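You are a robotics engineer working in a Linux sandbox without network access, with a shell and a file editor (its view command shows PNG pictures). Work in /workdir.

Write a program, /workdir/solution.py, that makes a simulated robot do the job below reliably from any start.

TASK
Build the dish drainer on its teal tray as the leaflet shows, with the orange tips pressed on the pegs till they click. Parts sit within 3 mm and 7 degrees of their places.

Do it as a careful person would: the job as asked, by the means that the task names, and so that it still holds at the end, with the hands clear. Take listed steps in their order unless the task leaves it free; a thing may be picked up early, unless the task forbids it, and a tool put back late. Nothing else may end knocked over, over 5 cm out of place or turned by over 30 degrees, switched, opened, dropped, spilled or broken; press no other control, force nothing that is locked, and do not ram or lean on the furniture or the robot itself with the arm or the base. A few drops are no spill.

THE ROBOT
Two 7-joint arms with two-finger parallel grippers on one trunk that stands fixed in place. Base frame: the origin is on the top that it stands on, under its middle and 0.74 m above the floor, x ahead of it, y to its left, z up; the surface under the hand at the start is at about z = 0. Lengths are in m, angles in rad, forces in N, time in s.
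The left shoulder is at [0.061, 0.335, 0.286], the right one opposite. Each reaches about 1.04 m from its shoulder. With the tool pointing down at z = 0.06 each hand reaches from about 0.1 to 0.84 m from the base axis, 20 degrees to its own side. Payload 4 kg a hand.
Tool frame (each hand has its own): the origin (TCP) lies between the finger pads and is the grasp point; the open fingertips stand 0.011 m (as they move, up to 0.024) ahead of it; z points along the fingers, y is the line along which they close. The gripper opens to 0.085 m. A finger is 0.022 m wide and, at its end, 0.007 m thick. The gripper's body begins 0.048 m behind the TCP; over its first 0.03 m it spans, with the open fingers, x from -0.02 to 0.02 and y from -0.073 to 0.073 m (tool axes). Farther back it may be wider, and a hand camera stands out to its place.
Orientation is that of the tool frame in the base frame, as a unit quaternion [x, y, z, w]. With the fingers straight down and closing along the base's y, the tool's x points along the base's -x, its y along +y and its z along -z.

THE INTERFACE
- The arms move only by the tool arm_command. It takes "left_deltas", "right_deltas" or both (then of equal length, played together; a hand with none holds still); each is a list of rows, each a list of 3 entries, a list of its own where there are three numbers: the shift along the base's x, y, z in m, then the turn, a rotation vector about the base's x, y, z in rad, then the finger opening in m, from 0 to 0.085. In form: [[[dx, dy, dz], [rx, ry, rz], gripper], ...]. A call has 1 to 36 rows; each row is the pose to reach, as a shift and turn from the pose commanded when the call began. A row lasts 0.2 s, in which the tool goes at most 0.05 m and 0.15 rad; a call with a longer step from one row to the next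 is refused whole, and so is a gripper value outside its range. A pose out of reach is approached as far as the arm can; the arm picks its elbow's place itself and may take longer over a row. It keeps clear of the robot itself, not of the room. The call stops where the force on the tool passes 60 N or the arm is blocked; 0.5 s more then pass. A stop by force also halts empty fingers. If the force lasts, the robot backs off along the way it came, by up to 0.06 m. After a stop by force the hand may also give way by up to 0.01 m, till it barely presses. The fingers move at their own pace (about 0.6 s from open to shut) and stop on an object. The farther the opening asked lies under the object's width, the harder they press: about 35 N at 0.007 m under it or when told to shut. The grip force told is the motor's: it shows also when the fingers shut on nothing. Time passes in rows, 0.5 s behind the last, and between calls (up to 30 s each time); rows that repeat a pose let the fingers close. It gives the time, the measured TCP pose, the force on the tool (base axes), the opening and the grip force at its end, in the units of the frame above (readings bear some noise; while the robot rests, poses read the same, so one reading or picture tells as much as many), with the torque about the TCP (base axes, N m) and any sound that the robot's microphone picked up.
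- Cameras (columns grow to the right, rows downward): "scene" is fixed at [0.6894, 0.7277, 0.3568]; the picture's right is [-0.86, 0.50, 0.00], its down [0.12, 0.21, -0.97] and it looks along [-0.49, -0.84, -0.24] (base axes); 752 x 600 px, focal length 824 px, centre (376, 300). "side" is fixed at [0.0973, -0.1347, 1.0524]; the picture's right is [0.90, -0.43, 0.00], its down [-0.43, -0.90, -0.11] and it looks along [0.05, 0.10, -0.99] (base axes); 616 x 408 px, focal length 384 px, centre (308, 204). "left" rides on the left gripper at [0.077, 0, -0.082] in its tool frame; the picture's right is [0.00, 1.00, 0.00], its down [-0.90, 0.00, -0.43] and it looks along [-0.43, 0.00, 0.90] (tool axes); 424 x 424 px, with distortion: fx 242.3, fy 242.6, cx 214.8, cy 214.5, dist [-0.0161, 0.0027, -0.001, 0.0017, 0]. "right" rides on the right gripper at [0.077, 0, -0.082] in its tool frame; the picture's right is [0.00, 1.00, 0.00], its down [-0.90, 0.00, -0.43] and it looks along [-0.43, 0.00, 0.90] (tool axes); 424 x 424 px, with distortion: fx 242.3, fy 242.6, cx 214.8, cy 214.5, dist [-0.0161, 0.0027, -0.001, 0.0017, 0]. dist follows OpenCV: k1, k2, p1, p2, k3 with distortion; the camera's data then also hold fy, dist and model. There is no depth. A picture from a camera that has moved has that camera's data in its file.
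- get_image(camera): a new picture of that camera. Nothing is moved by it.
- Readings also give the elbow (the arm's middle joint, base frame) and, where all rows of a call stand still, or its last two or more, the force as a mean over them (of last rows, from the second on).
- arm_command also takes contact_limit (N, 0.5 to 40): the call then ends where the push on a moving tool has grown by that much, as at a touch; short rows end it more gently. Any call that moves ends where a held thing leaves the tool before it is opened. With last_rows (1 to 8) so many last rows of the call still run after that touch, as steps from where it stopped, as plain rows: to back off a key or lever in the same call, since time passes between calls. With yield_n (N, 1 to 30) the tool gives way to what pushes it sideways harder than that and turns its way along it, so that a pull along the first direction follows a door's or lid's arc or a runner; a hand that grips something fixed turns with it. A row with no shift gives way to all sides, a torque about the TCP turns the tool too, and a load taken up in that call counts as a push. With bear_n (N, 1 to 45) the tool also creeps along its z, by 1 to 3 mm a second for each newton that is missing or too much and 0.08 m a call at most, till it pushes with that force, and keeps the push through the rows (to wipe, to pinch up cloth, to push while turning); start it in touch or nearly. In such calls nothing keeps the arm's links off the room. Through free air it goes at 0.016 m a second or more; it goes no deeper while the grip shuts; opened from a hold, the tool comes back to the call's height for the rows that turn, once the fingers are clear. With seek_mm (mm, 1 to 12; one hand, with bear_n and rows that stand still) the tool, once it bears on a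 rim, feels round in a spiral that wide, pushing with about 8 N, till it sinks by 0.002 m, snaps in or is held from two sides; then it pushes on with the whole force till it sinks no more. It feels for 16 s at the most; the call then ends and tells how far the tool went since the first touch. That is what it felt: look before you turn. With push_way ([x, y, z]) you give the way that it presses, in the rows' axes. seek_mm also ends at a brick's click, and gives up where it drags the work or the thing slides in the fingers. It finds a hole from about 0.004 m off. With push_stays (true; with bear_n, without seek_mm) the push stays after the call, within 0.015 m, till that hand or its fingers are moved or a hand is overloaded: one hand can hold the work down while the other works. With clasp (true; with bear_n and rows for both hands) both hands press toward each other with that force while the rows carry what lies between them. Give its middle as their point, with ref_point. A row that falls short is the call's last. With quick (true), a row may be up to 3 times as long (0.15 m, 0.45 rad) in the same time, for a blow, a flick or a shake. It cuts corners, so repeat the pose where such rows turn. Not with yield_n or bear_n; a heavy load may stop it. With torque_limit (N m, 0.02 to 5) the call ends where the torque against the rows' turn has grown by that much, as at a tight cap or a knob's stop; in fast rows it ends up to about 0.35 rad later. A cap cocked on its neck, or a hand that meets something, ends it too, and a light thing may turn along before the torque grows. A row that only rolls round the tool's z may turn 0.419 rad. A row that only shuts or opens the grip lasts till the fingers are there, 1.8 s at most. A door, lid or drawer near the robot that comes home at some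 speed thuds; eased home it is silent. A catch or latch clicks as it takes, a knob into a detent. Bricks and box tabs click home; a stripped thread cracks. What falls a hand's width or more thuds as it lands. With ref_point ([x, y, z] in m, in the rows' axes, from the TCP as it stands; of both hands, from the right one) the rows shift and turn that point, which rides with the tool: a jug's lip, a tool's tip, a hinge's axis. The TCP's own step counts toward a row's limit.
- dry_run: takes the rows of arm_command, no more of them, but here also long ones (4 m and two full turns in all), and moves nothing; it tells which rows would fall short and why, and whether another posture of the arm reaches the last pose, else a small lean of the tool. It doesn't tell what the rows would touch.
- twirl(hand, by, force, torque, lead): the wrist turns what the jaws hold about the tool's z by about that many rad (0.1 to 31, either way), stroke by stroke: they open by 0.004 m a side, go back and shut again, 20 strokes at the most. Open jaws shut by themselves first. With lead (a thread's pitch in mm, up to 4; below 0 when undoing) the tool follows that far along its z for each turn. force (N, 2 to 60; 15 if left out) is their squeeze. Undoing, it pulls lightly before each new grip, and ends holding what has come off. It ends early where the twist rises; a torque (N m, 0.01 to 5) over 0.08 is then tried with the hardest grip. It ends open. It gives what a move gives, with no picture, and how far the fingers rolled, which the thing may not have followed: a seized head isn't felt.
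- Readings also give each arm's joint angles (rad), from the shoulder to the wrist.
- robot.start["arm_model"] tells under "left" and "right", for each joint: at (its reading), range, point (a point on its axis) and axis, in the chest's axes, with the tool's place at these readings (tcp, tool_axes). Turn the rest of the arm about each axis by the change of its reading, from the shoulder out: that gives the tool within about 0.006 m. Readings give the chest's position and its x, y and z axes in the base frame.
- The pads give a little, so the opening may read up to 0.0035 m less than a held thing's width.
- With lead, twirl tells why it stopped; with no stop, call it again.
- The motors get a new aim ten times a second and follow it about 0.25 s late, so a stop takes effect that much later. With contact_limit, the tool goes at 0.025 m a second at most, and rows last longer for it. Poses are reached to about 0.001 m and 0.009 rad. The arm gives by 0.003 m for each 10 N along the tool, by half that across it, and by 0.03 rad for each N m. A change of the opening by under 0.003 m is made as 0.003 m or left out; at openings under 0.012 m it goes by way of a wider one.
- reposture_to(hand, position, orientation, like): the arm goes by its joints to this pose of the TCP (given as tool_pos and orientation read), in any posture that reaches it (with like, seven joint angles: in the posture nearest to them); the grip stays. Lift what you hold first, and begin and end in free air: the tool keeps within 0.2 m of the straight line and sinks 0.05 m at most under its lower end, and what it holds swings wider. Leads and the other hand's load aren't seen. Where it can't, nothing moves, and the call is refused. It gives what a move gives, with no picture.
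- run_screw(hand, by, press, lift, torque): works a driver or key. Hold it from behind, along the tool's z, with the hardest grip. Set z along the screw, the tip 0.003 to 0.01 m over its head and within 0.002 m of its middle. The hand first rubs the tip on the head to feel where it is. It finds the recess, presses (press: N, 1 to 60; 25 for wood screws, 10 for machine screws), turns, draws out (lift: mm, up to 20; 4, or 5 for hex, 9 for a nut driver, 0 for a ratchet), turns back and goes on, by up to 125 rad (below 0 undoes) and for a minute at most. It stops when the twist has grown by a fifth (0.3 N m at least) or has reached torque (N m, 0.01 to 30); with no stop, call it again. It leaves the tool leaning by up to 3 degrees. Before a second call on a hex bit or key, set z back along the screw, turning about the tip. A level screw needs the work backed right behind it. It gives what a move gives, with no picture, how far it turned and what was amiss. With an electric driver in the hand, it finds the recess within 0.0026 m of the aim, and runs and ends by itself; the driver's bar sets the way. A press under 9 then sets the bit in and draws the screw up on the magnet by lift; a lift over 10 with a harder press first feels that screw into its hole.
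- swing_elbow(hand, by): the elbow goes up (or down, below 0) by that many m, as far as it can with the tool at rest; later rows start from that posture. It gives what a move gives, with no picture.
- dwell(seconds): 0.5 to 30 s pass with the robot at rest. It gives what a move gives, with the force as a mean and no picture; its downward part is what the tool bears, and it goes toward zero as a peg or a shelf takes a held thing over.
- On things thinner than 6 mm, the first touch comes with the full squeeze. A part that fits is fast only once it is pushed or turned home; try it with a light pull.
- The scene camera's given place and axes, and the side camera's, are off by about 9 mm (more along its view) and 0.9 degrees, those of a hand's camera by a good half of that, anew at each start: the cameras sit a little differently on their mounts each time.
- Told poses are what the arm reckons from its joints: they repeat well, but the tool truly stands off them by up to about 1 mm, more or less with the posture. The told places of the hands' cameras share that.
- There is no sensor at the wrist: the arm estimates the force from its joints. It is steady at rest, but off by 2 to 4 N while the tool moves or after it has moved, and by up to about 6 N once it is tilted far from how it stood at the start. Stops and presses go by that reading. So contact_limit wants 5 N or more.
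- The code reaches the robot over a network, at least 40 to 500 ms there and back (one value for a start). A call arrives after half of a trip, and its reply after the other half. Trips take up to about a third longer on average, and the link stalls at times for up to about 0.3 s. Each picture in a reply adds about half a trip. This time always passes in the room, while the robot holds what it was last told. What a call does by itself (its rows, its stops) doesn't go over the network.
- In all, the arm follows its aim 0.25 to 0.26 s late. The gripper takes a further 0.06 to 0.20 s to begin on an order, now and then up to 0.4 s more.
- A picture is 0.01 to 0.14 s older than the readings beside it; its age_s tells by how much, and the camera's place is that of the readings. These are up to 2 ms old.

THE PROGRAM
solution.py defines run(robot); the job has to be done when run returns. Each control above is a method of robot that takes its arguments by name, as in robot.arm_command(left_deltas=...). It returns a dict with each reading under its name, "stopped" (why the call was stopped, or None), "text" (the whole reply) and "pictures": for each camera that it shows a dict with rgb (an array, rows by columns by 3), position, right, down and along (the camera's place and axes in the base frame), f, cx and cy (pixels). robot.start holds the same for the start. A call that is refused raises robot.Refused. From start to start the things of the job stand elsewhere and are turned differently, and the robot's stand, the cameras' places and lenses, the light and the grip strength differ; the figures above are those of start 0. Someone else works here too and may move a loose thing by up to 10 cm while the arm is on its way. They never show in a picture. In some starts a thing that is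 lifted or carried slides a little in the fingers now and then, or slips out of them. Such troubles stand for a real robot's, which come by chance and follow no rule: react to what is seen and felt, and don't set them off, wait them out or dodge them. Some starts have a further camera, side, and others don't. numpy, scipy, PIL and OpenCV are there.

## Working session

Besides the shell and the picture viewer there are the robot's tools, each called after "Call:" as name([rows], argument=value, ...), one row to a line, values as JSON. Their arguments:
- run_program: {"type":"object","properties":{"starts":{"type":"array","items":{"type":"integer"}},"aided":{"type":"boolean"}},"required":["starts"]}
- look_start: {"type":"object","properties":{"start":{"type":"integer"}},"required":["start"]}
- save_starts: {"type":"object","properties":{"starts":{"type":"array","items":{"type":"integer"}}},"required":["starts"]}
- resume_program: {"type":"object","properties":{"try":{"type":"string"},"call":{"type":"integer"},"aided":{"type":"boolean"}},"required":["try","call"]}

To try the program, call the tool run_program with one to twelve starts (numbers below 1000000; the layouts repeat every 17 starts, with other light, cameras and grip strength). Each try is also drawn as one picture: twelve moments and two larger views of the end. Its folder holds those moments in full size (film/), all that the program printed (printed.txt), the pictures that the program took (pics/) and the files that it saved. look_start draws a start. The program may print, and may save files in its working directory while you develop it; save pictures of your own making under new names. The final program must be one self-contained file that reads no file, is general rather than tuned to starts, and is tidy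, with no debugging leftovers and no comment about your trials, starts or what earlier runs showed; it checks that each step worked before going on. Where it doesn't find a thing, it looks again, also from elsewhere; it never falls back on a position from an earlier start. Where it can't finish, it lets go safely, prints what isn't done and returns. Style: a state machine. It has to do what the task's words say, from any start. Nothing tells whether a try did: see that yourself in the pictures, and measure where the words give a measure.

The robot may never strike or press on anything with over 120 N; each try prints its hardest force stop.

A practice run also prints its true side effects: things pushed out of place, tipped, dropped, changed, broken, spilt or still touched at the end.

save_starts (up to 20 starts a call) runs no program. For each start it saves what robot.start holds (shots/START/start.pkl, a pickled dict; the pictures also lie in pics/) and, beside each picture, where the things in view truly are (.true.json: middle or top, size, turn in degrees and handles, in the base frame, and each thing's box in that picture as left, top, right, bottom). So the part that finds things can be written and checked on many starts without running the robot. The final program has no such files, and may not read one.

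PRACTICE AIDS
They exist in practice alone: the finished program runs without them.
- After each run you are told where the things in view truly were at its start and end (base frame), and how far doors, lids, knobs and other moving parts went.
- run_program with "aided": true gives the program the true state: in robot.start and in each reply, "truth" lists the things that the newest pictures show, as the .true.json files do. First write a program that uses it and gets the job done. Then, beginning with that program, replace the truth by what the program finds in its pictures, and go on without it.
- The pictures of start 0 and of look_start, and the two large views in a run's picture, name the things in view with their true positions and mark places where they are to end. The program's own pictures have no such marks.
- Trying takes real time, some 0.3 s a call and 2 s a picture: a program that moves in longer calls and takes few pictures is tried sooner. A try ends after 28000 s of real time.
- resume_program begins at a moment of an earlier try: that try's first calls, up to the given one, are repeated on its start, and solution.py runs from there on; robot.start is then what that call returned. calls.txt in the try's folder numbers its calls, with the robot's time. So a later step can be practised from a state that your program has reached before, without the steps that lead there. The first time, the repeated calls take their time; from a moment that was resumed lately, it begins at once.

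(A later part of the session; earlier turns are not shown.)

```bash
cd /workdir && ls && cat src/a_geom.py src/b_kit.py
```

```text
b1.py
b2.py
build.sh
cal0.npy
core.py
dev.py
exp1.py
geo.py
kin.py
lib.py
m_p2.py
m_parts.py
m_tray.py
meas.py
mont.py
p_tray.pkl
pics
runs
short.sh
shots
solution.py
src
start0
summ.py
t1.py
t2.py
t3.py
tv.py
v
import functools
import math
from dataclasses import dataclass, field

import cv2
import numpy as np
from scipy.spatial.transform import Rotation

MM = 0.001
DEG = math.pi / 180
HANDS = ("left", "right")


# ---------------------------------------------------------------- poses

def shift(x=0.0, y=0.0, z=0.0):
    """4x4 translations; the arguments broadcast."""
    xyz = np.stack(np.broadcast_arrays(x, y, z), -1)
    pose = np.tile(np.eye(4), xyz.shape[:-1] + (1, 1))
    pose[..., :3, 3] = xyz
    return pose


def turn(axis, angle):
    """4x4 rotations about the axis "x", "y" or "z"."""
    i, j = {"x": (1, 2), "y": (2, 0), "z": (0, 1)}[axis]
    pose = np.tile(np.eye(4), np.shape(angle) + (1, 1))
    pose[..., i, i] = pose[..., j, j] = np.cos(angle)
    pose[..., j, i] = np.sin(angle)
    pose[..., i, j] = -np.sin(angle)
    return pose


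def frame(position, rotation):
    pose = np.eye(4)
    pose[:3, :3], pose[:3, 3] = rotation, position
    return pose


def inverse(pose):
    return np.linalg.inv(pose)


def moved(pose, points):
    """Points (n, 3) taken through one pose or a stack of poses."""
    return points @ np.swapaxes(pose[..., :3, :3], -1, -2) + pose[..., None, :3, 3]


def nudged(pose, step):
    """Poses shifted by step[:3] and turned about their own origin by step[3:], in base axes."""
    step = np.asarray(step, float)
    result = np.tile(pose, step.shape[:-1] + (1, 1))
    result[..., :3, :3] = Rotation.from_rotvec(step[..., 3:]).as_matrix() @ pose[:3, :3]
    result[..., :3, 3] += step[..., :3]
    return result


def difference(to, start):
    """The step for which nudged(start, step) is `to`."""
    spin = Rotation.from_matrix(to[:3, :3] @ start[:3, :3].T).as_rotvec()
    return np.r_[to[:3, 3] - start[:3, 3], spin]


def gap(a, b):
    """Distance and angle between two poses."""
    step = difference(a, b)
    return np.linalg.norm(step[:3]), np.linalg.norm(step[3:])


def unit(vectors):
    return vectors / np.maximum(np.linalg.norm(vectors, axis=-1, keepdims=True), 1e-12)


def grid(*axes):
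    """All combinations of the values on the axes, one array for each axis."""
    return [a.ravel() for a in np.meshgrid(*axes, indexing="ij")]


TOOL_DOWN = turn("y", math.pi)



# ---------------------------------------------------------------- shapes

TEAL, PALE, GREY, ORANGE, YELLOW, WOOD, DARK = range(7)


class Solids:
    """Boxes and cylinders (round about their z), each with a pose and half sizes."""

    def __init__(self, poses=(), halves=(), rounds=()):
        self.poses = np.reshape(poses, (-1, 4, 4))
        self.halves = np.reshape(halves, (-1, 3))
        self.rounds = np.array(rounds, bool)

    def __add__(self, other):
        return Solids(np.r_[self.poses, other.poses], np.r_[self.halves, other.halves],
                      np.r_[self.rounds, other.rounds])

    def at(self, pose):
        return Solids(pose @ self.poses, self.halves, self.rounds)

    def grown(self, by):
        return Solids(self.poses, self.halves + by, self.rounds)

    def near(self, point, within):
        keep = self.distances(point[None])[:, 0] < within
        return Solids(self.poses[keep], self.halves[keep], self.rounds[keep])

    def local(self, points):
        return (points - self.poses[:, None, :3, 3]) @ self.poses[:, :3, :3]

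    def distances(self, points):
        """Signed distance from each solid (rows) to each point (columns)."""
        local = np.abs(self.local(points))
        local[self.rounds, :, 0] = np.hypot(local[self.rounds, :, 0], local[self.rounds, :, 1])
        beyond = local - self.halves[:, None]
        beyond[self.rounds, :, 1] = -1
        return np.linalg.norm(np.maximum(beyond, 0), axis=-1) + np.minimum(beyond.max(-1), 0)

    def distance(self, points):
        return self.distances(points).min(0, initial=1.0)

    def hide(self, eye, points):
        """Which of the points lie behind or inside a solid, seen from the eye."""
        start = self.local(eye[None])
        way = self.local(points) - start + 1e-12
        middle, spread = -start / way, self.halves[:, None] / np.abs(way)
        flat = (way[..., :2] ** 2).sum(-1)
        closest = -(way[..., :2] * start[..., :2]).sum(-1) / flat
        chord = closest ** 2 + (self.halves[:, :1] ** 2 - (start[..., :2] ** 2).sum(-1)) / flat
        middle[self.rounds, :, :2] = closest[self.rounds, :, None]
        spread[self.rounds, :, :2] = np.sqrt(np.maximum(chord[self.rounds, :, None], 0))
        enter, leave = (middle - spread).max(-1), (middle + spread).min(-1)
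        return (np.maximum(enter, 0) < np.minimum(leave, 1)).any(0)

    def skin(self, spacing):
        """Points along the long edges and round the rims, for clearance tests."""
        points = []
        for pose, half, is_round in zip(self.poses, self.halves, self.rounds):
            heights = np.linspace(-1, 1, 2 + int(2 * half[2] / max(spacing, half[:2].min())))
            angle, z = grid(np.arange(8) * math.pi / 4, heights)
            across = np.c_[np.cos(angle), np.sin(angle)]
            points.append(moved(pose, np.c_[across if is_round else np.round(across), z] * half))
        return np.concatenate(points)


class Shape:
    """A rigid thing: solids that hide and collide, and edge samples that show in a picture.

    It is described in mm. An edge sample holds a point, the edge's direction, the way into the
    material (none for the side of a tube), the radius that the edge is rounded with, the colour on
    its inner side and whether it also shows where it is not part of the outline.
    """

    def __init__(self, name, colour, spacing=3.0):
        self.name, self.colour, self.spacing = name, colour, spacing
        self.solids, self.edges = Solids(), np.zeros((0, 12))

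    def solid(self, pose, half, is_round=False):
        scaled = frame(pose[:3, 3] * MM, pose[:3, :3])
        self.solids += Solids(scaled, np.multiply(half, MM), [is_round])

    def samples(self, points, along, inward=(0, 0, 0), radius=0.0, colour=None, inner=False):
        rows = np.zeros((len(points), 12))
        rows[:, :3], rows[:, 3:6], rows[:, 6:9] = points * MM, unit(along), unit(np.array(inward, float))
        rows[:, 9:] = radius * MM, self.colour if colour is None else colour, inner
        self.edges = np.r_[self.edges, rows]

    def line(self, start, end, inward=(0, 0, 0), **look):
        way = np.subtract(end, start)
        count = max(1, round(np.linalg.norm(way) / self.spacing))
        self.samples(start + np.outer((np.arange(count) + 0.5) / count, way), way, inward, **look)

    def ring(self, pose, radius, rise, **look):
        """A circle round the pose's z; its material lies above it (rise 1) or below it (rise -1)."""
        angle = np.linspace(0, 2 * math.pi, 24, endpoint=False)
        out = np.c_[np.cos(angle), np.sin(angle), 0 * angle]
        axes = pose[:3, :3].T
        self.samples(moved(pose, out * radius), np.cross([0, 0, 1], out) @ axes, ([0, 0, rise] - out) @ axes, **look)

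    def rod(self, start, end, radius, ends=(), colour=None, outline=True, inner=False):
        """A cylinder; `ends` holds -1 where its first rim shows and 1 where its last one does."""
        way = np.subtract(end, start)
        half = np.linalg.norm(way) / 2
        pose = frame(np.add(start, end) / 2, Rotation.align_vectors([way], [[0, 0, 1]])[0].as_matrix())
        self.solid(pose, (radius, radius, half), True)
        if outline:
            self.line(start, end, radius=radius, colour=colour)
            self.line(end, start, radius=radius, colour=colour)
        for side in ends:
            self.ring(pose @ shift(z=side * half), radius, -side, colour=colour, inner=inner and side > 0)

    def block(self, low, high):
        self.solid(shift(*np.add(low, high) / 2), np.subtract(high, low) / 2)

    def outline(self, low, high, rounding=0.0, top=False):
        """The twelve edges of a box; with `top` the upper four also count inside the outline."""
        middle, half = np.add(low, high) / 2, np.subtract(high, low) / 2 - rounding
        for axis in range(3):
            for corner in zip(*grid([-1, 1], [-1, 1])):
                out, way = np.insert(corner, axis, 0), np.eye(3)[axis]
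                start, end = middle + half * (out - way), middle + half * (out + way)
                self.line(start, end, -out, radius=rounding, inner=top and out[2] > 0)

    def carrying(self, riders, with_edges):
        """This shape joined with others, given as (shape, pose) pairs."""
        whole = Shape(self.name, self.colour)
        whole.solids, whole.edges = self.solids, self.edges
        for shape, pose in riders:
            whole.solids += shape.solids.at(pose)
            if with_edges:
                rows = shape.edges.copy()
                rows[:, :9] = (rows[:, :9].reshape(-1, 3) @ pose[:3, :3].T).reshape(-1, 9)
                rows[:, :3] += pose[:3, 3]
                whole.edges = np.r_[whole.edges, rows]
        return whole


# ---------------------------------------------------------------- the kit (mm)

HOOP_SOCKETS = (-108.5, -76.5, -44.5, -12.5)
PEG_SOCKETS = ((36, 42), (96, -42), (36, -42))
RECESS = (96.5, 25.5)


def tray_shape():
    tray = Shape("tray", TEAL, 4.0)
    tray.block((-135, -72, 0), (135, 72, 18))
    tray.outline((-135, -72, 0), (135, 72, 18))
    x, y = RECESS
    tray.block((x - 30.5, y - 37.5, 17), (x + 30.5, y + 37.5, 26))
    sockets = [(x, y, 30, 8, 4.3) for x in HOOP_SOCKETS for y in (-40, 40)]
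    for x, y, top, outer, bore in sockets + [(x, y, 34, 10.5, 6.3) for x, y in PEG_SOCKETS]:
        tray.rod((x, y, 12), (x, y, top - 1.6), outer, outline=False)
        tray.ring(shift(x, y, top - 1.6), bore, 0, colour=DARK, inner=True)
    return tray


def hoop_shape():
    hoop = Shape("hoop", PALE)
    hoop.rod((0, -20, 84.5), (0, 20, 84.5), 6.5, ends=(-1, 1), colour=GREY)
    for side in (-1, 1):
        bend = [(0, side * (24 + 16 * math.cos(a)), 68.5 + 16 * math.sin(a)) for a in np.arange(5) * math.pi / 8]
        hoop.rod((0, side * 40, 0), bend[0], 4, ends=(-1,))
        for start, end in zip(bend, bend[1:] + [(0, side * 20, 84.5)]):
            hoop.rod(start, end, 4)
    return hoop


def cup_shape():
    cup = Shape("cup", PALE, 4.0)
    cup.outline((-27, -34, 0), (27, 34, 78), top=True)
    cup.block((-27, -34, 0), (27, 34, 4))
    for side in (-1, 1):
        cup.block((side * 25.5 - 1.5, -34, 0), (side * 25.5 + 1.5, 34, 78))
        cup.block((-27, side * 32.5 - 1.5, 0), (27, side * 32.5 + 1.5, 78))
        cup.line((side * 24, -31, 78), (side * 24, 31, 78), (side, 0, -1), inner=True)
        cup.line((-24, side * 31, 78), (24, side * 31, 78), (0, side, -1), inner=True)
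    return cup


def divider_shape():
    divider = Shape("divider", YELLOW)
    divider.block((-23.3, -1.7, 0), (23.3, 1.7, 76))
    divider.outline((-23.3, -1.7, 0), (23.3, 1.7, 76))
    divider.block((-13.2, -5.2, 76), (13.2, 5.2, 93.2))
    divider.outline((-14, -6, 76), (14, 6, 94), rounding=2.5)
    return divider


def peg_shape():
    peg = Shape("peg", WOOD)
    peg.rod((0, 0, 0), (0, 0, 94.5), 6, ends=(-1, 1), inner=True)
    peg.rod((0, 0, 94.5), (0, 0, 104), 4, ends=(1,), inner=True)
    return peg


def tip_shape():
    tip = Shape("tip", ORANGE, 2.0)
    tip.rod((0, 0, 0), (0, 0, 13.5), 9.5, ends=(-1, 1))
    tip.rod((0, 0, 13.5), (0, 0, 17), 6, ends=(1,), outline=False, inner=True)
    return tip


def stand_shape(name, half_x, half_y, height):
    stand = Shape(name, WOOD, 5.0)
    stand.block((-half_x, -half_y, 0), (half_x, half_y, height))
    stand.outline((-half_x, -half_y, 0), (half_x, half_y, height), top=True)
    return stand


def leaflet_shape():
    """A page that leans back on a wedge, with its foot along x."""
    leaflet = Shape("leaflet", PALE, 10.0)
    page = shift(0, -96.5, 0) @ turn("x", math.atan2(265, 193))
    length = math.hypot(265, 193)
    leaflet.solid(page @ shift(0, length / 2, -10), (210, length / 2, 10))
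    leaflet.block((-210, -20, 0), (210, 96, 100))
    corners = moved(page, np.array([(-210, 0, 0), (210, 0, 0), (210, length, 0), (-210, length, 0)], float))
    for start, end in zip(corners, np.roll(corners, -1, 0)):
        leaflet.line(start, end, corners.mean(0) - (start + end) / 2, inner=True)
    return leaflet


TRAY, HOOP, CUP, DIVIDER, PEG, TIP, LEAFLET = (
    make() for make in (tray_shape, hoop_shape, cup_shape, divider_shape, peg_shape, tip_shape, leaflet_shape))
HOOP_STAND = stand_shape("hoop stand", 75, 52, 26)
PEG_STAND = stand_shape("peg stand", 32, 90, 28)
STOCK = {
    HOOP_STAND: [(HOOP, shift(x * MM, 0, 8 * MM)) for x in (-60, -20, 20, 60)],
    PEG_STAND: [(DIVIDER, shift(0, 66 * MM, 8 * MM))] + [(PEG, shift(0, y * MM, 8 * MM)) for y in (20, -24, -68)],
}
```

```bash
cd /workdir && cat src/c_arm.py src/d_vision.py
```

```text
# ---------------------------------------------------------------- the arms

SHOULDER = {"left": np.array([0.06, 0.33, 0.286]), "right": np.array([0.06, -0.33, 0.286])}
UPPER_ARM, FOREARM, WRIST_TO_TOOL = 0.4208, 0.3143, 0.3095
# Postures keep the elbow on top: azimuth, shoulder, elbow, forearm roll, wrist bend, wrist roll.
POSTURE_LOW = np.array([-2.6, -0.7, 0.45, -1.4, 0.35, -2.7])
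POSTURE_HIGH = np.array([2.6, 1.6, 2.47, 1.4, 1.9, 2.7])
CAMERA_ON_TOOL = shift(0.077, 0, -0.082) @ turn("y", -25.4 * DEG) @ turn("z", 90 * DEG)


def posture_for(hand, tool):
    """Inverse kinematics for one tool pose or a stack of them."""
    wrist = tool[..., :3, 3] - WRIST_TO_TOOL * tool[..., :3, 2] - SHOULDER[hand]
    span = np.linalg.norm(wrist, axis=-1)
    cosine = (span ** 2 - UPPER_ARM ** 2 - FOREARM ** 2) / (2 * UPPER_ARM * FOREARM)
    elbow = np.arccos(np.clip(cosine, -1, 1))
    azimuth = np.arctan2(wrist[..., 1], wrist[..., 0])
    shoulder = np.arccos(wrist[..., 2] / span) - np.arctan2(
        FOREARM * np.sin(elbow), UPPER_ARM + FOREARM * np.cos(elbow))
    m = turn("y", -shoulder - elbow) @ turn("z", -azimuth) @ tool @ turn("z", math.pi)
    return np.stack([azimuth, shoulder, elbow, np.arctan2(m[..., 1, 2], m[..., 0, 2]),
                     np.arccos(np.clip(m[..., 2, 2], -1, 1)), np.arctan2(m[..., 2, 1], -m[..., 2, 0])], -1)


def tool_for(hand, posture):
    """Forward kinematics for one posture or a stack of them."""
    azimuth, shoulder, elbow, roll, bend, wrist = np.moveaxis(posture, -1, 0)
    return (shift(*SHOULDER[hand]) @ turn("z", azimuth) @ turn("y", shoulder) @ shift(z=UPPER_ARM)
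            @ turn("y", elbow) @ shift(z=FOREARM) @ turn("z", roll) @ turn("y", bend)
            @ turn("z", wrist + math.pi) @ shift(z=WRIST_TO_TOOL))


def joint_room(hand, tool):
    """How far (rad) the tightest joint stays from its limit; below 0 is out of reach."""
    posture = posture_for(hand, tool)
    return np.minimum(posture - POSTURE_LOW, POSTURE_HIGH - posture).min(-1)


def joint_angles(hand, posture):
    """The seven joint readings that belong to a posture."""
    side = 1 if hand == "left" else -1
    azimuth, shoulder, elbow, roll, bend, wrist = posture
    return [-side * azimuth, shoulder, 0.0, elbow, side * roll, bend, side * wrist]


def straight(start, end, stride=0.04, swing=0.13):
    """Row poses along the straight line from start to end."""
    distance, angle = gap(end, start)
    count = max(1, math.ceil(max(distance / stride, angle / swing)))
    return list(nudged(start, np.outer(np.arange(1, count + 1) / count, difference(end, start))))


def sweep(hand, start, end):
    """Row poses from start to end that change the posture evenly, and so stay in reach."""
    first, last = posture_for(hand, start), posture_for(hand, end)
    share = np.linspace(0, 1, 41)
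    fine = tool_for(hand, first + np.outer(share, last - first))
    lengths = np.linalg.norm(np.diff(fine[:, :3, 3], axis=0), axis=1)
    angles = Rotation.from_matrix(fine[1:, :3, :3] @ np.swapaxes(fine[:-1, :3, :3], 1, 2)).magnitude()
    rows = np.r_[0, np.cumsum(np.maximum(lengths / 0.04, angles / 0.135) + 1e-9)]
    share = np.interp(np.linspace(0, rows[-1], math.ceil(rows[-1]) + 1)[1:], rows, share)
    return list(tool_for(hand, first + np.outer(share, last - first)))



def fingertip(width):
    """How far the fingertips stand ahead of the tool's origin at an opening."""
    return math.sqrt(0.057 ** 2 - (width / 2 - 0.0054) ** 2) - 0.0323


@functools.lru_cache(maxsize=None)
def hand_solids(opening_mm):
    """Fingers, palm, camera and wrist in the tool's frame."""
    hand = Shape("hand", DARK)
    face, end = opening_mm / 2, fingertip(opening_mm * MM) / MM
    curl = 0.8 * (1 - opening_mm / 85)
    inner, outer = (face + 7.7, end - 44.5), (face + 25.7, end - 51)
    knuckle = (30.6 + 31.7 * math.cos(curl - 0.12), -83.5 + 31.7 * math.sin(curl - 0.12))
    links = [((face + 3.7, end - 3.7), (face + 3.7, end - 38), 11, 3.7),
             ((face + 9, end - 23), (face + 10, end - 45), 11, 4),
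             (inner, outer, 13.5, 6.5), ((13.2, -77.5), inner, 19.5, 6.5),
             (knuckle, outer, 13.5, 6), ((30.6, -83.5), knuckle, 13.5, 7)]
    for side in (-1, 1):
        for (y0, z0), (y1, z1), wide, thick in links:
            pose = shift(0, side * (y0 + y1) / 2, (z0 + z1) / 2) @ turn("x", math.atan2(side * (y0 - y1), z1 - z0))
            hand.solid(pose, (wide, thick, math.hypot(y1 - y0, z1 - z0) / 2 + thick))
    hand.block((-30, -38, -90), (30, 38, -64))
    hand.rod((0, 0, -90), (0, 0, -355), 46)
    hand.block((-75, -25, -130), (-30, 25, -80))
    hand.block((40, -45, -185), (75, 45, -145))
    return hand.solids


CAMERA_SOLIDS = Solids(CAMERA_ON_TOOL @ shift(z=-0.012), (0.017, 0.017, 0.017), [False])


# ---------------------------------------------------------------- pictures

POLARITY = {TEAL: unit(np.array([-1.0, 0.7, 0.3])), DARK: unit(np.array([-1.0, -1.0, -1.0]))}
PIXEL_ERROR = 1.0
WORKSPACE = ((-0.1, 0.8), (-0.66, 0.66))


def ramp(value, zero, one):
    return np.clip((value - zero) / (one - zero), 0, 1)


def pick(image, pixels):
    """The image's values at subpixel places."""
    flat = pixels.reshape(-1, pixels.shape[-2], 2).astype(np.float32)
    values = cv2.remap(image, flat, None, cv2.INTER_LINEAR, borderMode=cv2.BORDER_REPLICATE)
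    return values.reshape(pixels.shape[:-1] + image.shape[2:])


def colour_maps(image):
    """For each pixel, how well it suits each colour of the kit, judged against the table's wood."""
    logs = np.log(image + 6)
    tone = np.dstack([logs[..., 0] - logs[..., 1], logs[..., 2] - logs[..., 1], logs.mean(-1)])
    wooden = (tone[..., 0] > 0.05) & (tone[..., 1] < -0.12) & (tone[..., 1] > -0.9) & (tone[..., 2] > 3.8)
    table = np.median(tone[wooden], 0) if wooden.sum() > 500 else np.array([0.25, -0.35, 4.8])
    red, blue, light = np.moveaxis(tone - table, -1, 0)
    maps = {
        TEAL: ramp(red, -0.25, -0.5),
        PALE: ramp(red, -0.6, -0.45) * ramp(red, 0.2, 0.08) * ramp(blue, -0.7, -0.4) * ramp(light, -1.2, -0.7),
        GREY: ramp(red, -0.6, -0.45) * ramp(red, 0.05, -0.08) * ramp(blue, -0.1, 0.08) * ramp(light, 0.3, 0),
        ORANGE: ramp(red, 0.15, 0.35),
        YELLOW: ramp(blue, -0.3, -0.6) * ramp(red, 0.4, 0.25),
        WOOD: ramp(np.abs(red), 0.35, 0.2) * ramp(np.abs(blue), 0.55, 0.35) * ramp(light, -1.8, -1.3),
        DARK: ramp(light, -0.3, -0.8),
    }
    return np.array([maps[colour] for colour in sorted(maps)], np.float32), math.exp(table[2])


@dataclass
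class Mount:
    """How a hand's camera differs from what the robot tells: shift, turn and focal length."""
    error: np.ndarray = field(default_factory=lambda: np.zeros(7))


class View:
    """One undistorted picture with its camera and the hand that shows in it."""

    def __init__(self, picture, mount, width):
        axes = Rotation.from_matrix(np.c_[picture["right"], picture["down"], picture["along"]]).as_matrix()
        self.told, self.mount = frame(picture["position"], axes), mount
        self.focal = np.array([picture["f"], picture.get("fy", picture["f"])])
        self.centre = np.array([picture["cx"], picture["cy"]]) - 0.5
        self.tool = self.told @ inverse(CAMERA_ON_TOOL)
        self.hand = hand_solids(round(max(width, 0) / MM)).at(self.tool)
        rgb = np.asarray(picture["rgb"], np.float32)
        self.size = np.array(rgb.shape[1::-1])
        lens = frame([0, 0, 0], np.r_[np.c_[np.diag(self.focal), self.centre], [[0, 0, 1]]])[:3, :3]
        places = cv2.initUndistortRectifyMap(lens, np.array(picture.get("dist", np.zeros(5)), float), None, lens,
                                             rgb.shape[1::-1], cv2.CV_32FC1)
        rgb = np.maximum(cv2.remap(rgb, *places, cv2.INTER_CUBIC, borderMode=cv2.BORDER_REPLICATE), 0)
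        soft = cv2.GaussianBlur(rgb, (0, 0), 0.8)
        self.colours, brightness = colour_maps(soft)
        self.sharp, self.soft = cv2.GaussianBlur(rgb, (0, 0), 0.5) / brightness, soft / brightness

    def camera(self, error=None):
        error = self.mount.error if error is None else error
        return self.told @ nudged(np.eye(4), error[:6])

    def project(self, pose, points, error=None):
        """Pixels of points of a thing at a pose, or at each of a stack of poses."""
        error = self.mount.error if error is None else error
        seen = moved(inverse(self.camera(error)) @ pose, points)
        return seen[..., :2] / np.maximum(seen[..., 2:], 0.01) * self.focal * (1 + error[6]) + self.centre

    def inside(self, pixels, border=4):
        return ((pixels > border) & (pixels < self.size - 1 - border)).all(-1)

    def on_level(self, pixels, height):
        """Where the rays of these pixels meet a level plane."""
        camera = self.camera()
        flat = (pixels - self.centre) / (self.focal * (1 + self.mount.error[6]))
        rays = np.c_[flat, np.ones(len(flat))] @ camera[:3, :3].T
        return camera[:3, 3] + rays * (height - camera[2, 3]) / np.minimum(rays[:, 2:], -1e-3)

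    def suits(self, colours, pixels):
        """How well the picture suits the colour of each sample (last axis) at these pixels."""
        stacked = np.clip(pixels, 0, self.size - 1) + np.c_[0 * colours, colours * self.size[1]]
        return pick(self.colours.reshape(-1, self.size[0]), stacked)


# ---------------------------------------------------------------- finding shapes in pictures

@dataclass
class Trace:
    """The edge samples of a shape that show in a view, with their outward normals in the picture."""
    view: View
    points: np.ndarray
    normals: np.ndarray
    colours: np.ndarray
    weights: np.ndarray


def trace(view, shape, pose, others, thinning=1):
    rows = shape.edges[::thinning]
    eye = (inverse(pose) @ view.camera())[:3, 3]
    sight = unit(rows[:, :3] - eye)
    across = np.cross(rows[:, 3:6], sight)
    foreshortening = np.linalg.norm(across, axis=1)
    across, inward = unit(across), rows[:, 6:9]
    lean = (across * inward).sum(1)
    out = np.where(lean[:, None] > 0, -across, across)
    points = rows[:, :3] + rows[:, 9:10] * out
    in_outline = np.abs(lean) >= 0.7 * np.linalg.norm(inward, axis=1)
    pixels = view.project(pose, points)
    keep = (in_outline | (rows[:, 11] > 0)) & (foreshortening > 0.08) & view.inside(pixels)
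    keep[keep] = ~shape.solids.grown(-0.4 * MM).hide(eye, points[keep])
    in_hand = view.hand.distance(moved(pose, rows[::8, :3])).min() < 8 * MM
    blockers = view.hand.grown(-MM if in_hand else MM) + others
    keep[keep] = ~blockers.hide(view.camera()[:3, 3], moved(pose, points[keep]))
    points, pixels = points[keep], pixels[keep]
    along = view.project(pose, points + MM * rows[keep, 3:6]) - pixels
    normals = unit(along[:, ::-1] * [1, -1])
    normals *= np.sign((normals * (view.project(pose, points + MM * out[keep]) - pixels)).sum(1))[:, None]
    weights = np.minimum(np.linalg.norm(along, axis=1), 1) * np.where(in_outline[keep] | (rows[keep, 10] == DARK), 1, 0.6)
    return Trace(view, points, normals, rows[keep, 10].astype(int), weights)


def strength(step, colours):
    """The size of a colour step from outside to inside, with its sign where that is known."""
    size = np.sqrt((step ** 2).sum(-1))
    for colour, way in POLARITY.items():
        size = np.where(colours == colour, np.maximum(step @ way, 0), size)
    return size


def support(traces, poses, slack):
    """For each pose, the share of the edges that have their contrast within `slack` pixels."""
    total, weight = np.zeros(len(poses)), 10.0
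    for t in traces:
        if len(t.points):
            pixels = t.view.project(poses, t.points)
            inner, outer = pixels - slack * t.normals, pixels + slack * t.normals
            step = strength(pick(t.view.soft, inner) - pick(t.view.soft, outer), t.colours) ** 2
            suits = t.view.suits(t.colours, inner) * t.view.inside(pixels, 0)
            total += (step / (step + 0.22 ** 2) * (0.15 + 0.85 * suits)) @ t.weights
            weight += t.weights.sum()
    return total / weight


def measure(t, pose, reach):
    """Where each edge truly lies along its normal, and how clear it is (0 to 1)."""
    pixels = t.view.project(pose, t.points)
    offsets = np.arange(-reach - 1, reach + 1.01, 0.5)
    places = pixels + offsets[:, None, None] * t.normals
    sideways = t.normals[:, ::-1] * [1, -1] * np.where(t.colours == DARK, 0.3, 0.9)[:, None]
    profile = sum(pick(t.view.sharp, places + k * sideways) for k in (-1, 0, 1)) / 3
    step = strength(profile[:-2] - profile[2:], t.colours)
    before, peak, after = step[:-2], step[1:-1], step[2:]
    suits = 0.15 + 0.85 * t.view.suits(t.colours, places[2:-2] - 1.5 * t.normals)
    merit = peak * suits * ((peak >= before) & (peak >= after))
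    best = np.argmax(merit * np.exp(-(offsets[2:-2, None] / reach) ** 2), 0), np.arange(len(pixels))
    bend = np.maximum(2 * peak[best] - before[best] - after[best], 1e-6)
    offset = offsets[2:-2][best[0]] + np.clip(0.25 * (after[best] - before[best]) / bend, -0.25, 0.25)
    clear = peak[best] ** 2 / (peak[best] ** 2 + 0.07 ** 2) * suits[best] * (merit[best] > 0)
    return pixels + offset[:, None] * t.normals, clear


def solve(misses, start, spread, weights, tolerance):
    """Robust least squares for parameters whose prior is 0 +- spread."""
    values = start.copy()
    for _ in range(4):
        miss = misses(values)
        slope = np.stack([misses(values + 0.01 * spread * way) - miss for way in np.eye(len(values))], 1) / 0.01
        trust = weights / (1 + (miss / tolerance) ** 2) / PIXEL_ERROR ** 2
        information = slope.T @ (trust[:, None] * slope) + np.eye(len(values))
        values = values - spread * np.linalg.solve(information, slope.T @ (trust * miss) + values / spread)
    return values


@dataclass
class Fit:
    pose: np.ndarray
    quality: float  # the share of the edges in view that lie where they should
    shown: float  # how much edge is in view


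def spread_of(shift_mm, turn_deg):
    return np.r_[np.multiply(shift_mm, MM * np.ones(3)), np.multiply(turn_deg, DEG * np.ones(3))]


def fit(shape, pose, views, others, spread, pivot=None):
    """The pose near `pose` that suits the views; `spread` is its doubt about the `pivot` frame."""
    pivot = pose if pivot is None else pivot
    from_pivot = inverse(pivot) @ pose
    others = others.near(pose[:3, 3], 0.35)
    random = np.random.default_rng(0)

    def posed(step):
        return pivot @ nudged(np.eye(4), step) @ from_pivot

    def roughed(step, rounds):
        for scale, slack in rounds:
            steps = step + np.r_[np.zeros((1, 6)), random.normal(size=(400, 6))] * scale * spread
            traces = [trace(view, shape, posed(step), others, 2) for view in views]
            step = steps[np.argmax(support(traces, posed(steps), slack) - 0.004 * ((steps / spread) ** 2).sum(1))]
        return step

    def refined(step):
        for reach in (3, 2, 2):
            traces = [t for t in (trace(view, shape, posed(step), others) for view in views) if len(t.points)]
            if not traces:
                return 0.0, Fit(pose, 0.0, 0.0)
            found = [measure(t, posed(step), reach) for t in traces]
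            clear = np.concatenate([c * t.weights for t, (_, c) in zip(traces, found)])

            def misses(values):
                at = posed(values)
                return np.concatenate([((t.view.project(at, t.points) - places) * t.normals).sum(1)
                                       for t, (places, _) in zip(traces, found)])

            step = solve(misses, step, spread, clear, reach / 3)
        shown = sum(t.weights.sum() for t in traces)
        quality = clear @ np.exp(-(misses(step) / 1.2) ** 2) / (shown + 5)
        return quality - 0.004 * ((step / spread) ** 2).sum(), Fit(posed(step), quality, shown)

    schedules = ([], [(0.6, 2.2), (0.25, 1.6)], [(1.2, 3.0), (0.5, 2.2), (0.2, 1.6)], [(1.6, 3.0), (0.6, 2.2), (0.2, 1.6)])
    return max((refined(roughed(np.zeros(6), rounds)) for rounds in schedules), key=lambda pair: pair[0])[1]


def patches(views, others, colour, height, size, count):
    """Places on a level plane where the views agree on a patch of a colour, about `size` across."""
    cell = 4 * MM
    xs, ys = np.arange(*WORKSPACE[0], cell), np.arange(*WORKSPACE[1], cell)
    points = np.c_[(*grid(xs, ys), np.full(len(xs) * len(ys), height))]
    total, seen = np.zeros(len(points)), np.full(len(points), 0.3)
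    for view in views:
        pixels = view.project(np.eye(4), points)
        inside = view.inside(pixels)
        value = pick(view.colours[colour], pixels.reshape(len(xs), len(ys), 2)).ravel() * inside
        hidden = np.zeros(len(points), bool)
        for batch in np.array_split(np.flatnonzero(value > 0.1), 8):
            hidden[batch] = (view.hand.grown(2 * MM) + others).hide(view.camera()[:3, 3], points[batch])
        total, seen = total + value * ~hidden, seen + inside * ~hidden
    level = (total / seen).reshape(len(xs), len(ys))
    level = cv2.GaussianBlur(level, (0, 0), size / cell / 4) - 0.7 * cv2.GaussianBlur(level, (0, 0), size / cell)
    peaks = np.flatnonzero((level >= cv2.dilate(level, np.ones((5, 5)))) & (level > 0.04))
    return points[peaks[np.argsort(-level.ravel()[peaks])][:count]]


def search(shape, guesses, radius, views, others, spread, keep=4):
    """Fits of a shape that stands as in one of the guessed poses, shifted by up to `radius`; best first."""
    stride = max(3 * MM, radius / 14)
    offsets = np.arange(-radius, radius + MM, stride)
    shifts, thinning, ranked = shift(*grid(offsets, offsets)), 1 + len(shape.edges) // 250, []
    middle = shape.edges[None, :, :3].mean(1)
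    for guess in guesses:
        near = others.near(guess[:3, 3], 0.25)
        facing = [view for view in views if view.inside(view.project(guess, middle), -40)[0]]
        facing.sort(key=lambda view: np.linalg.norm(view.told[:3, 3] - guess[:3, 3]))
        traces = [trace(view, shape, guess, near, thinning) for view in facing[:3]]
        merit = support(traces, shifts @ guess, 1.5 + stride / (3 * MM))
        ranked.append((merit.max(), shifts[np.argmax(merit)] @ guess, facing[:4]))
    tried, fits = [], []
    for _, pose, facing in sorted(ranked, key=lambda entry: -entry[0]):
        if len(tried) < keep and all(gap(pose, other)[0] > 8 * MM or gap(pose, other)[1] > 0.3 for other in tried):
            tried.append(pose)
            fits.append(fit(shape, pose, facing, others, spread, frame(moved(pose, middle)[0], np.eye(3))))
    return sorted(fits, key=lambda found: -found.quality)


def calibrate(shape, pose, views):
    """Sets the views' common mount from a shape that lies flat on the table; gives the shape's pose."""
    mount, nothing = views[0].mount, Solids()
    poses = [fit(shape, pose, [view], nothing, spread_of((9, 9, 7), (1, 1, 2.5))).pose for view in views]
    spread = np.r_[spread_of(5, 0.6), 0.008, 0.03, 0.03, 0.2]
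    values = np.r_[mount.error, np.zeros(3)]

    def posed(values):
        return pose @ shift(*values[7:9]) @ turn("z", values[9])

    for tolerance in (10, 2, 0.7, 0.7):
        traces = [trace(view, shape, own, nothing) for view, own in zip(views, poses)]
        found = [measure(t, own, 2) for t, own in zip(traces, poses)]

        def misses(values):
            return np.concatenate([((t.view.project(posed(values), t.points, values[:7]) - places) * t.normals).sum(1)
                                   for t, (places, _) in zip(traces, found)])

        clear = np.concatenate([c * t.weights for t, (_, c) in zip(traces, found)])
        values = solve(misses, values, spread, 0.2 * clear, tolerance)
        if tolerance <= 2:
            mount.error, poses = values[:7], [posed(values)] * len(views)
    return Fit(posed(values), clear @ np.exp(-(misses(values) / 1.2) ** 2) / sum(t.weights.sum() for t in traces), 1.0)
```

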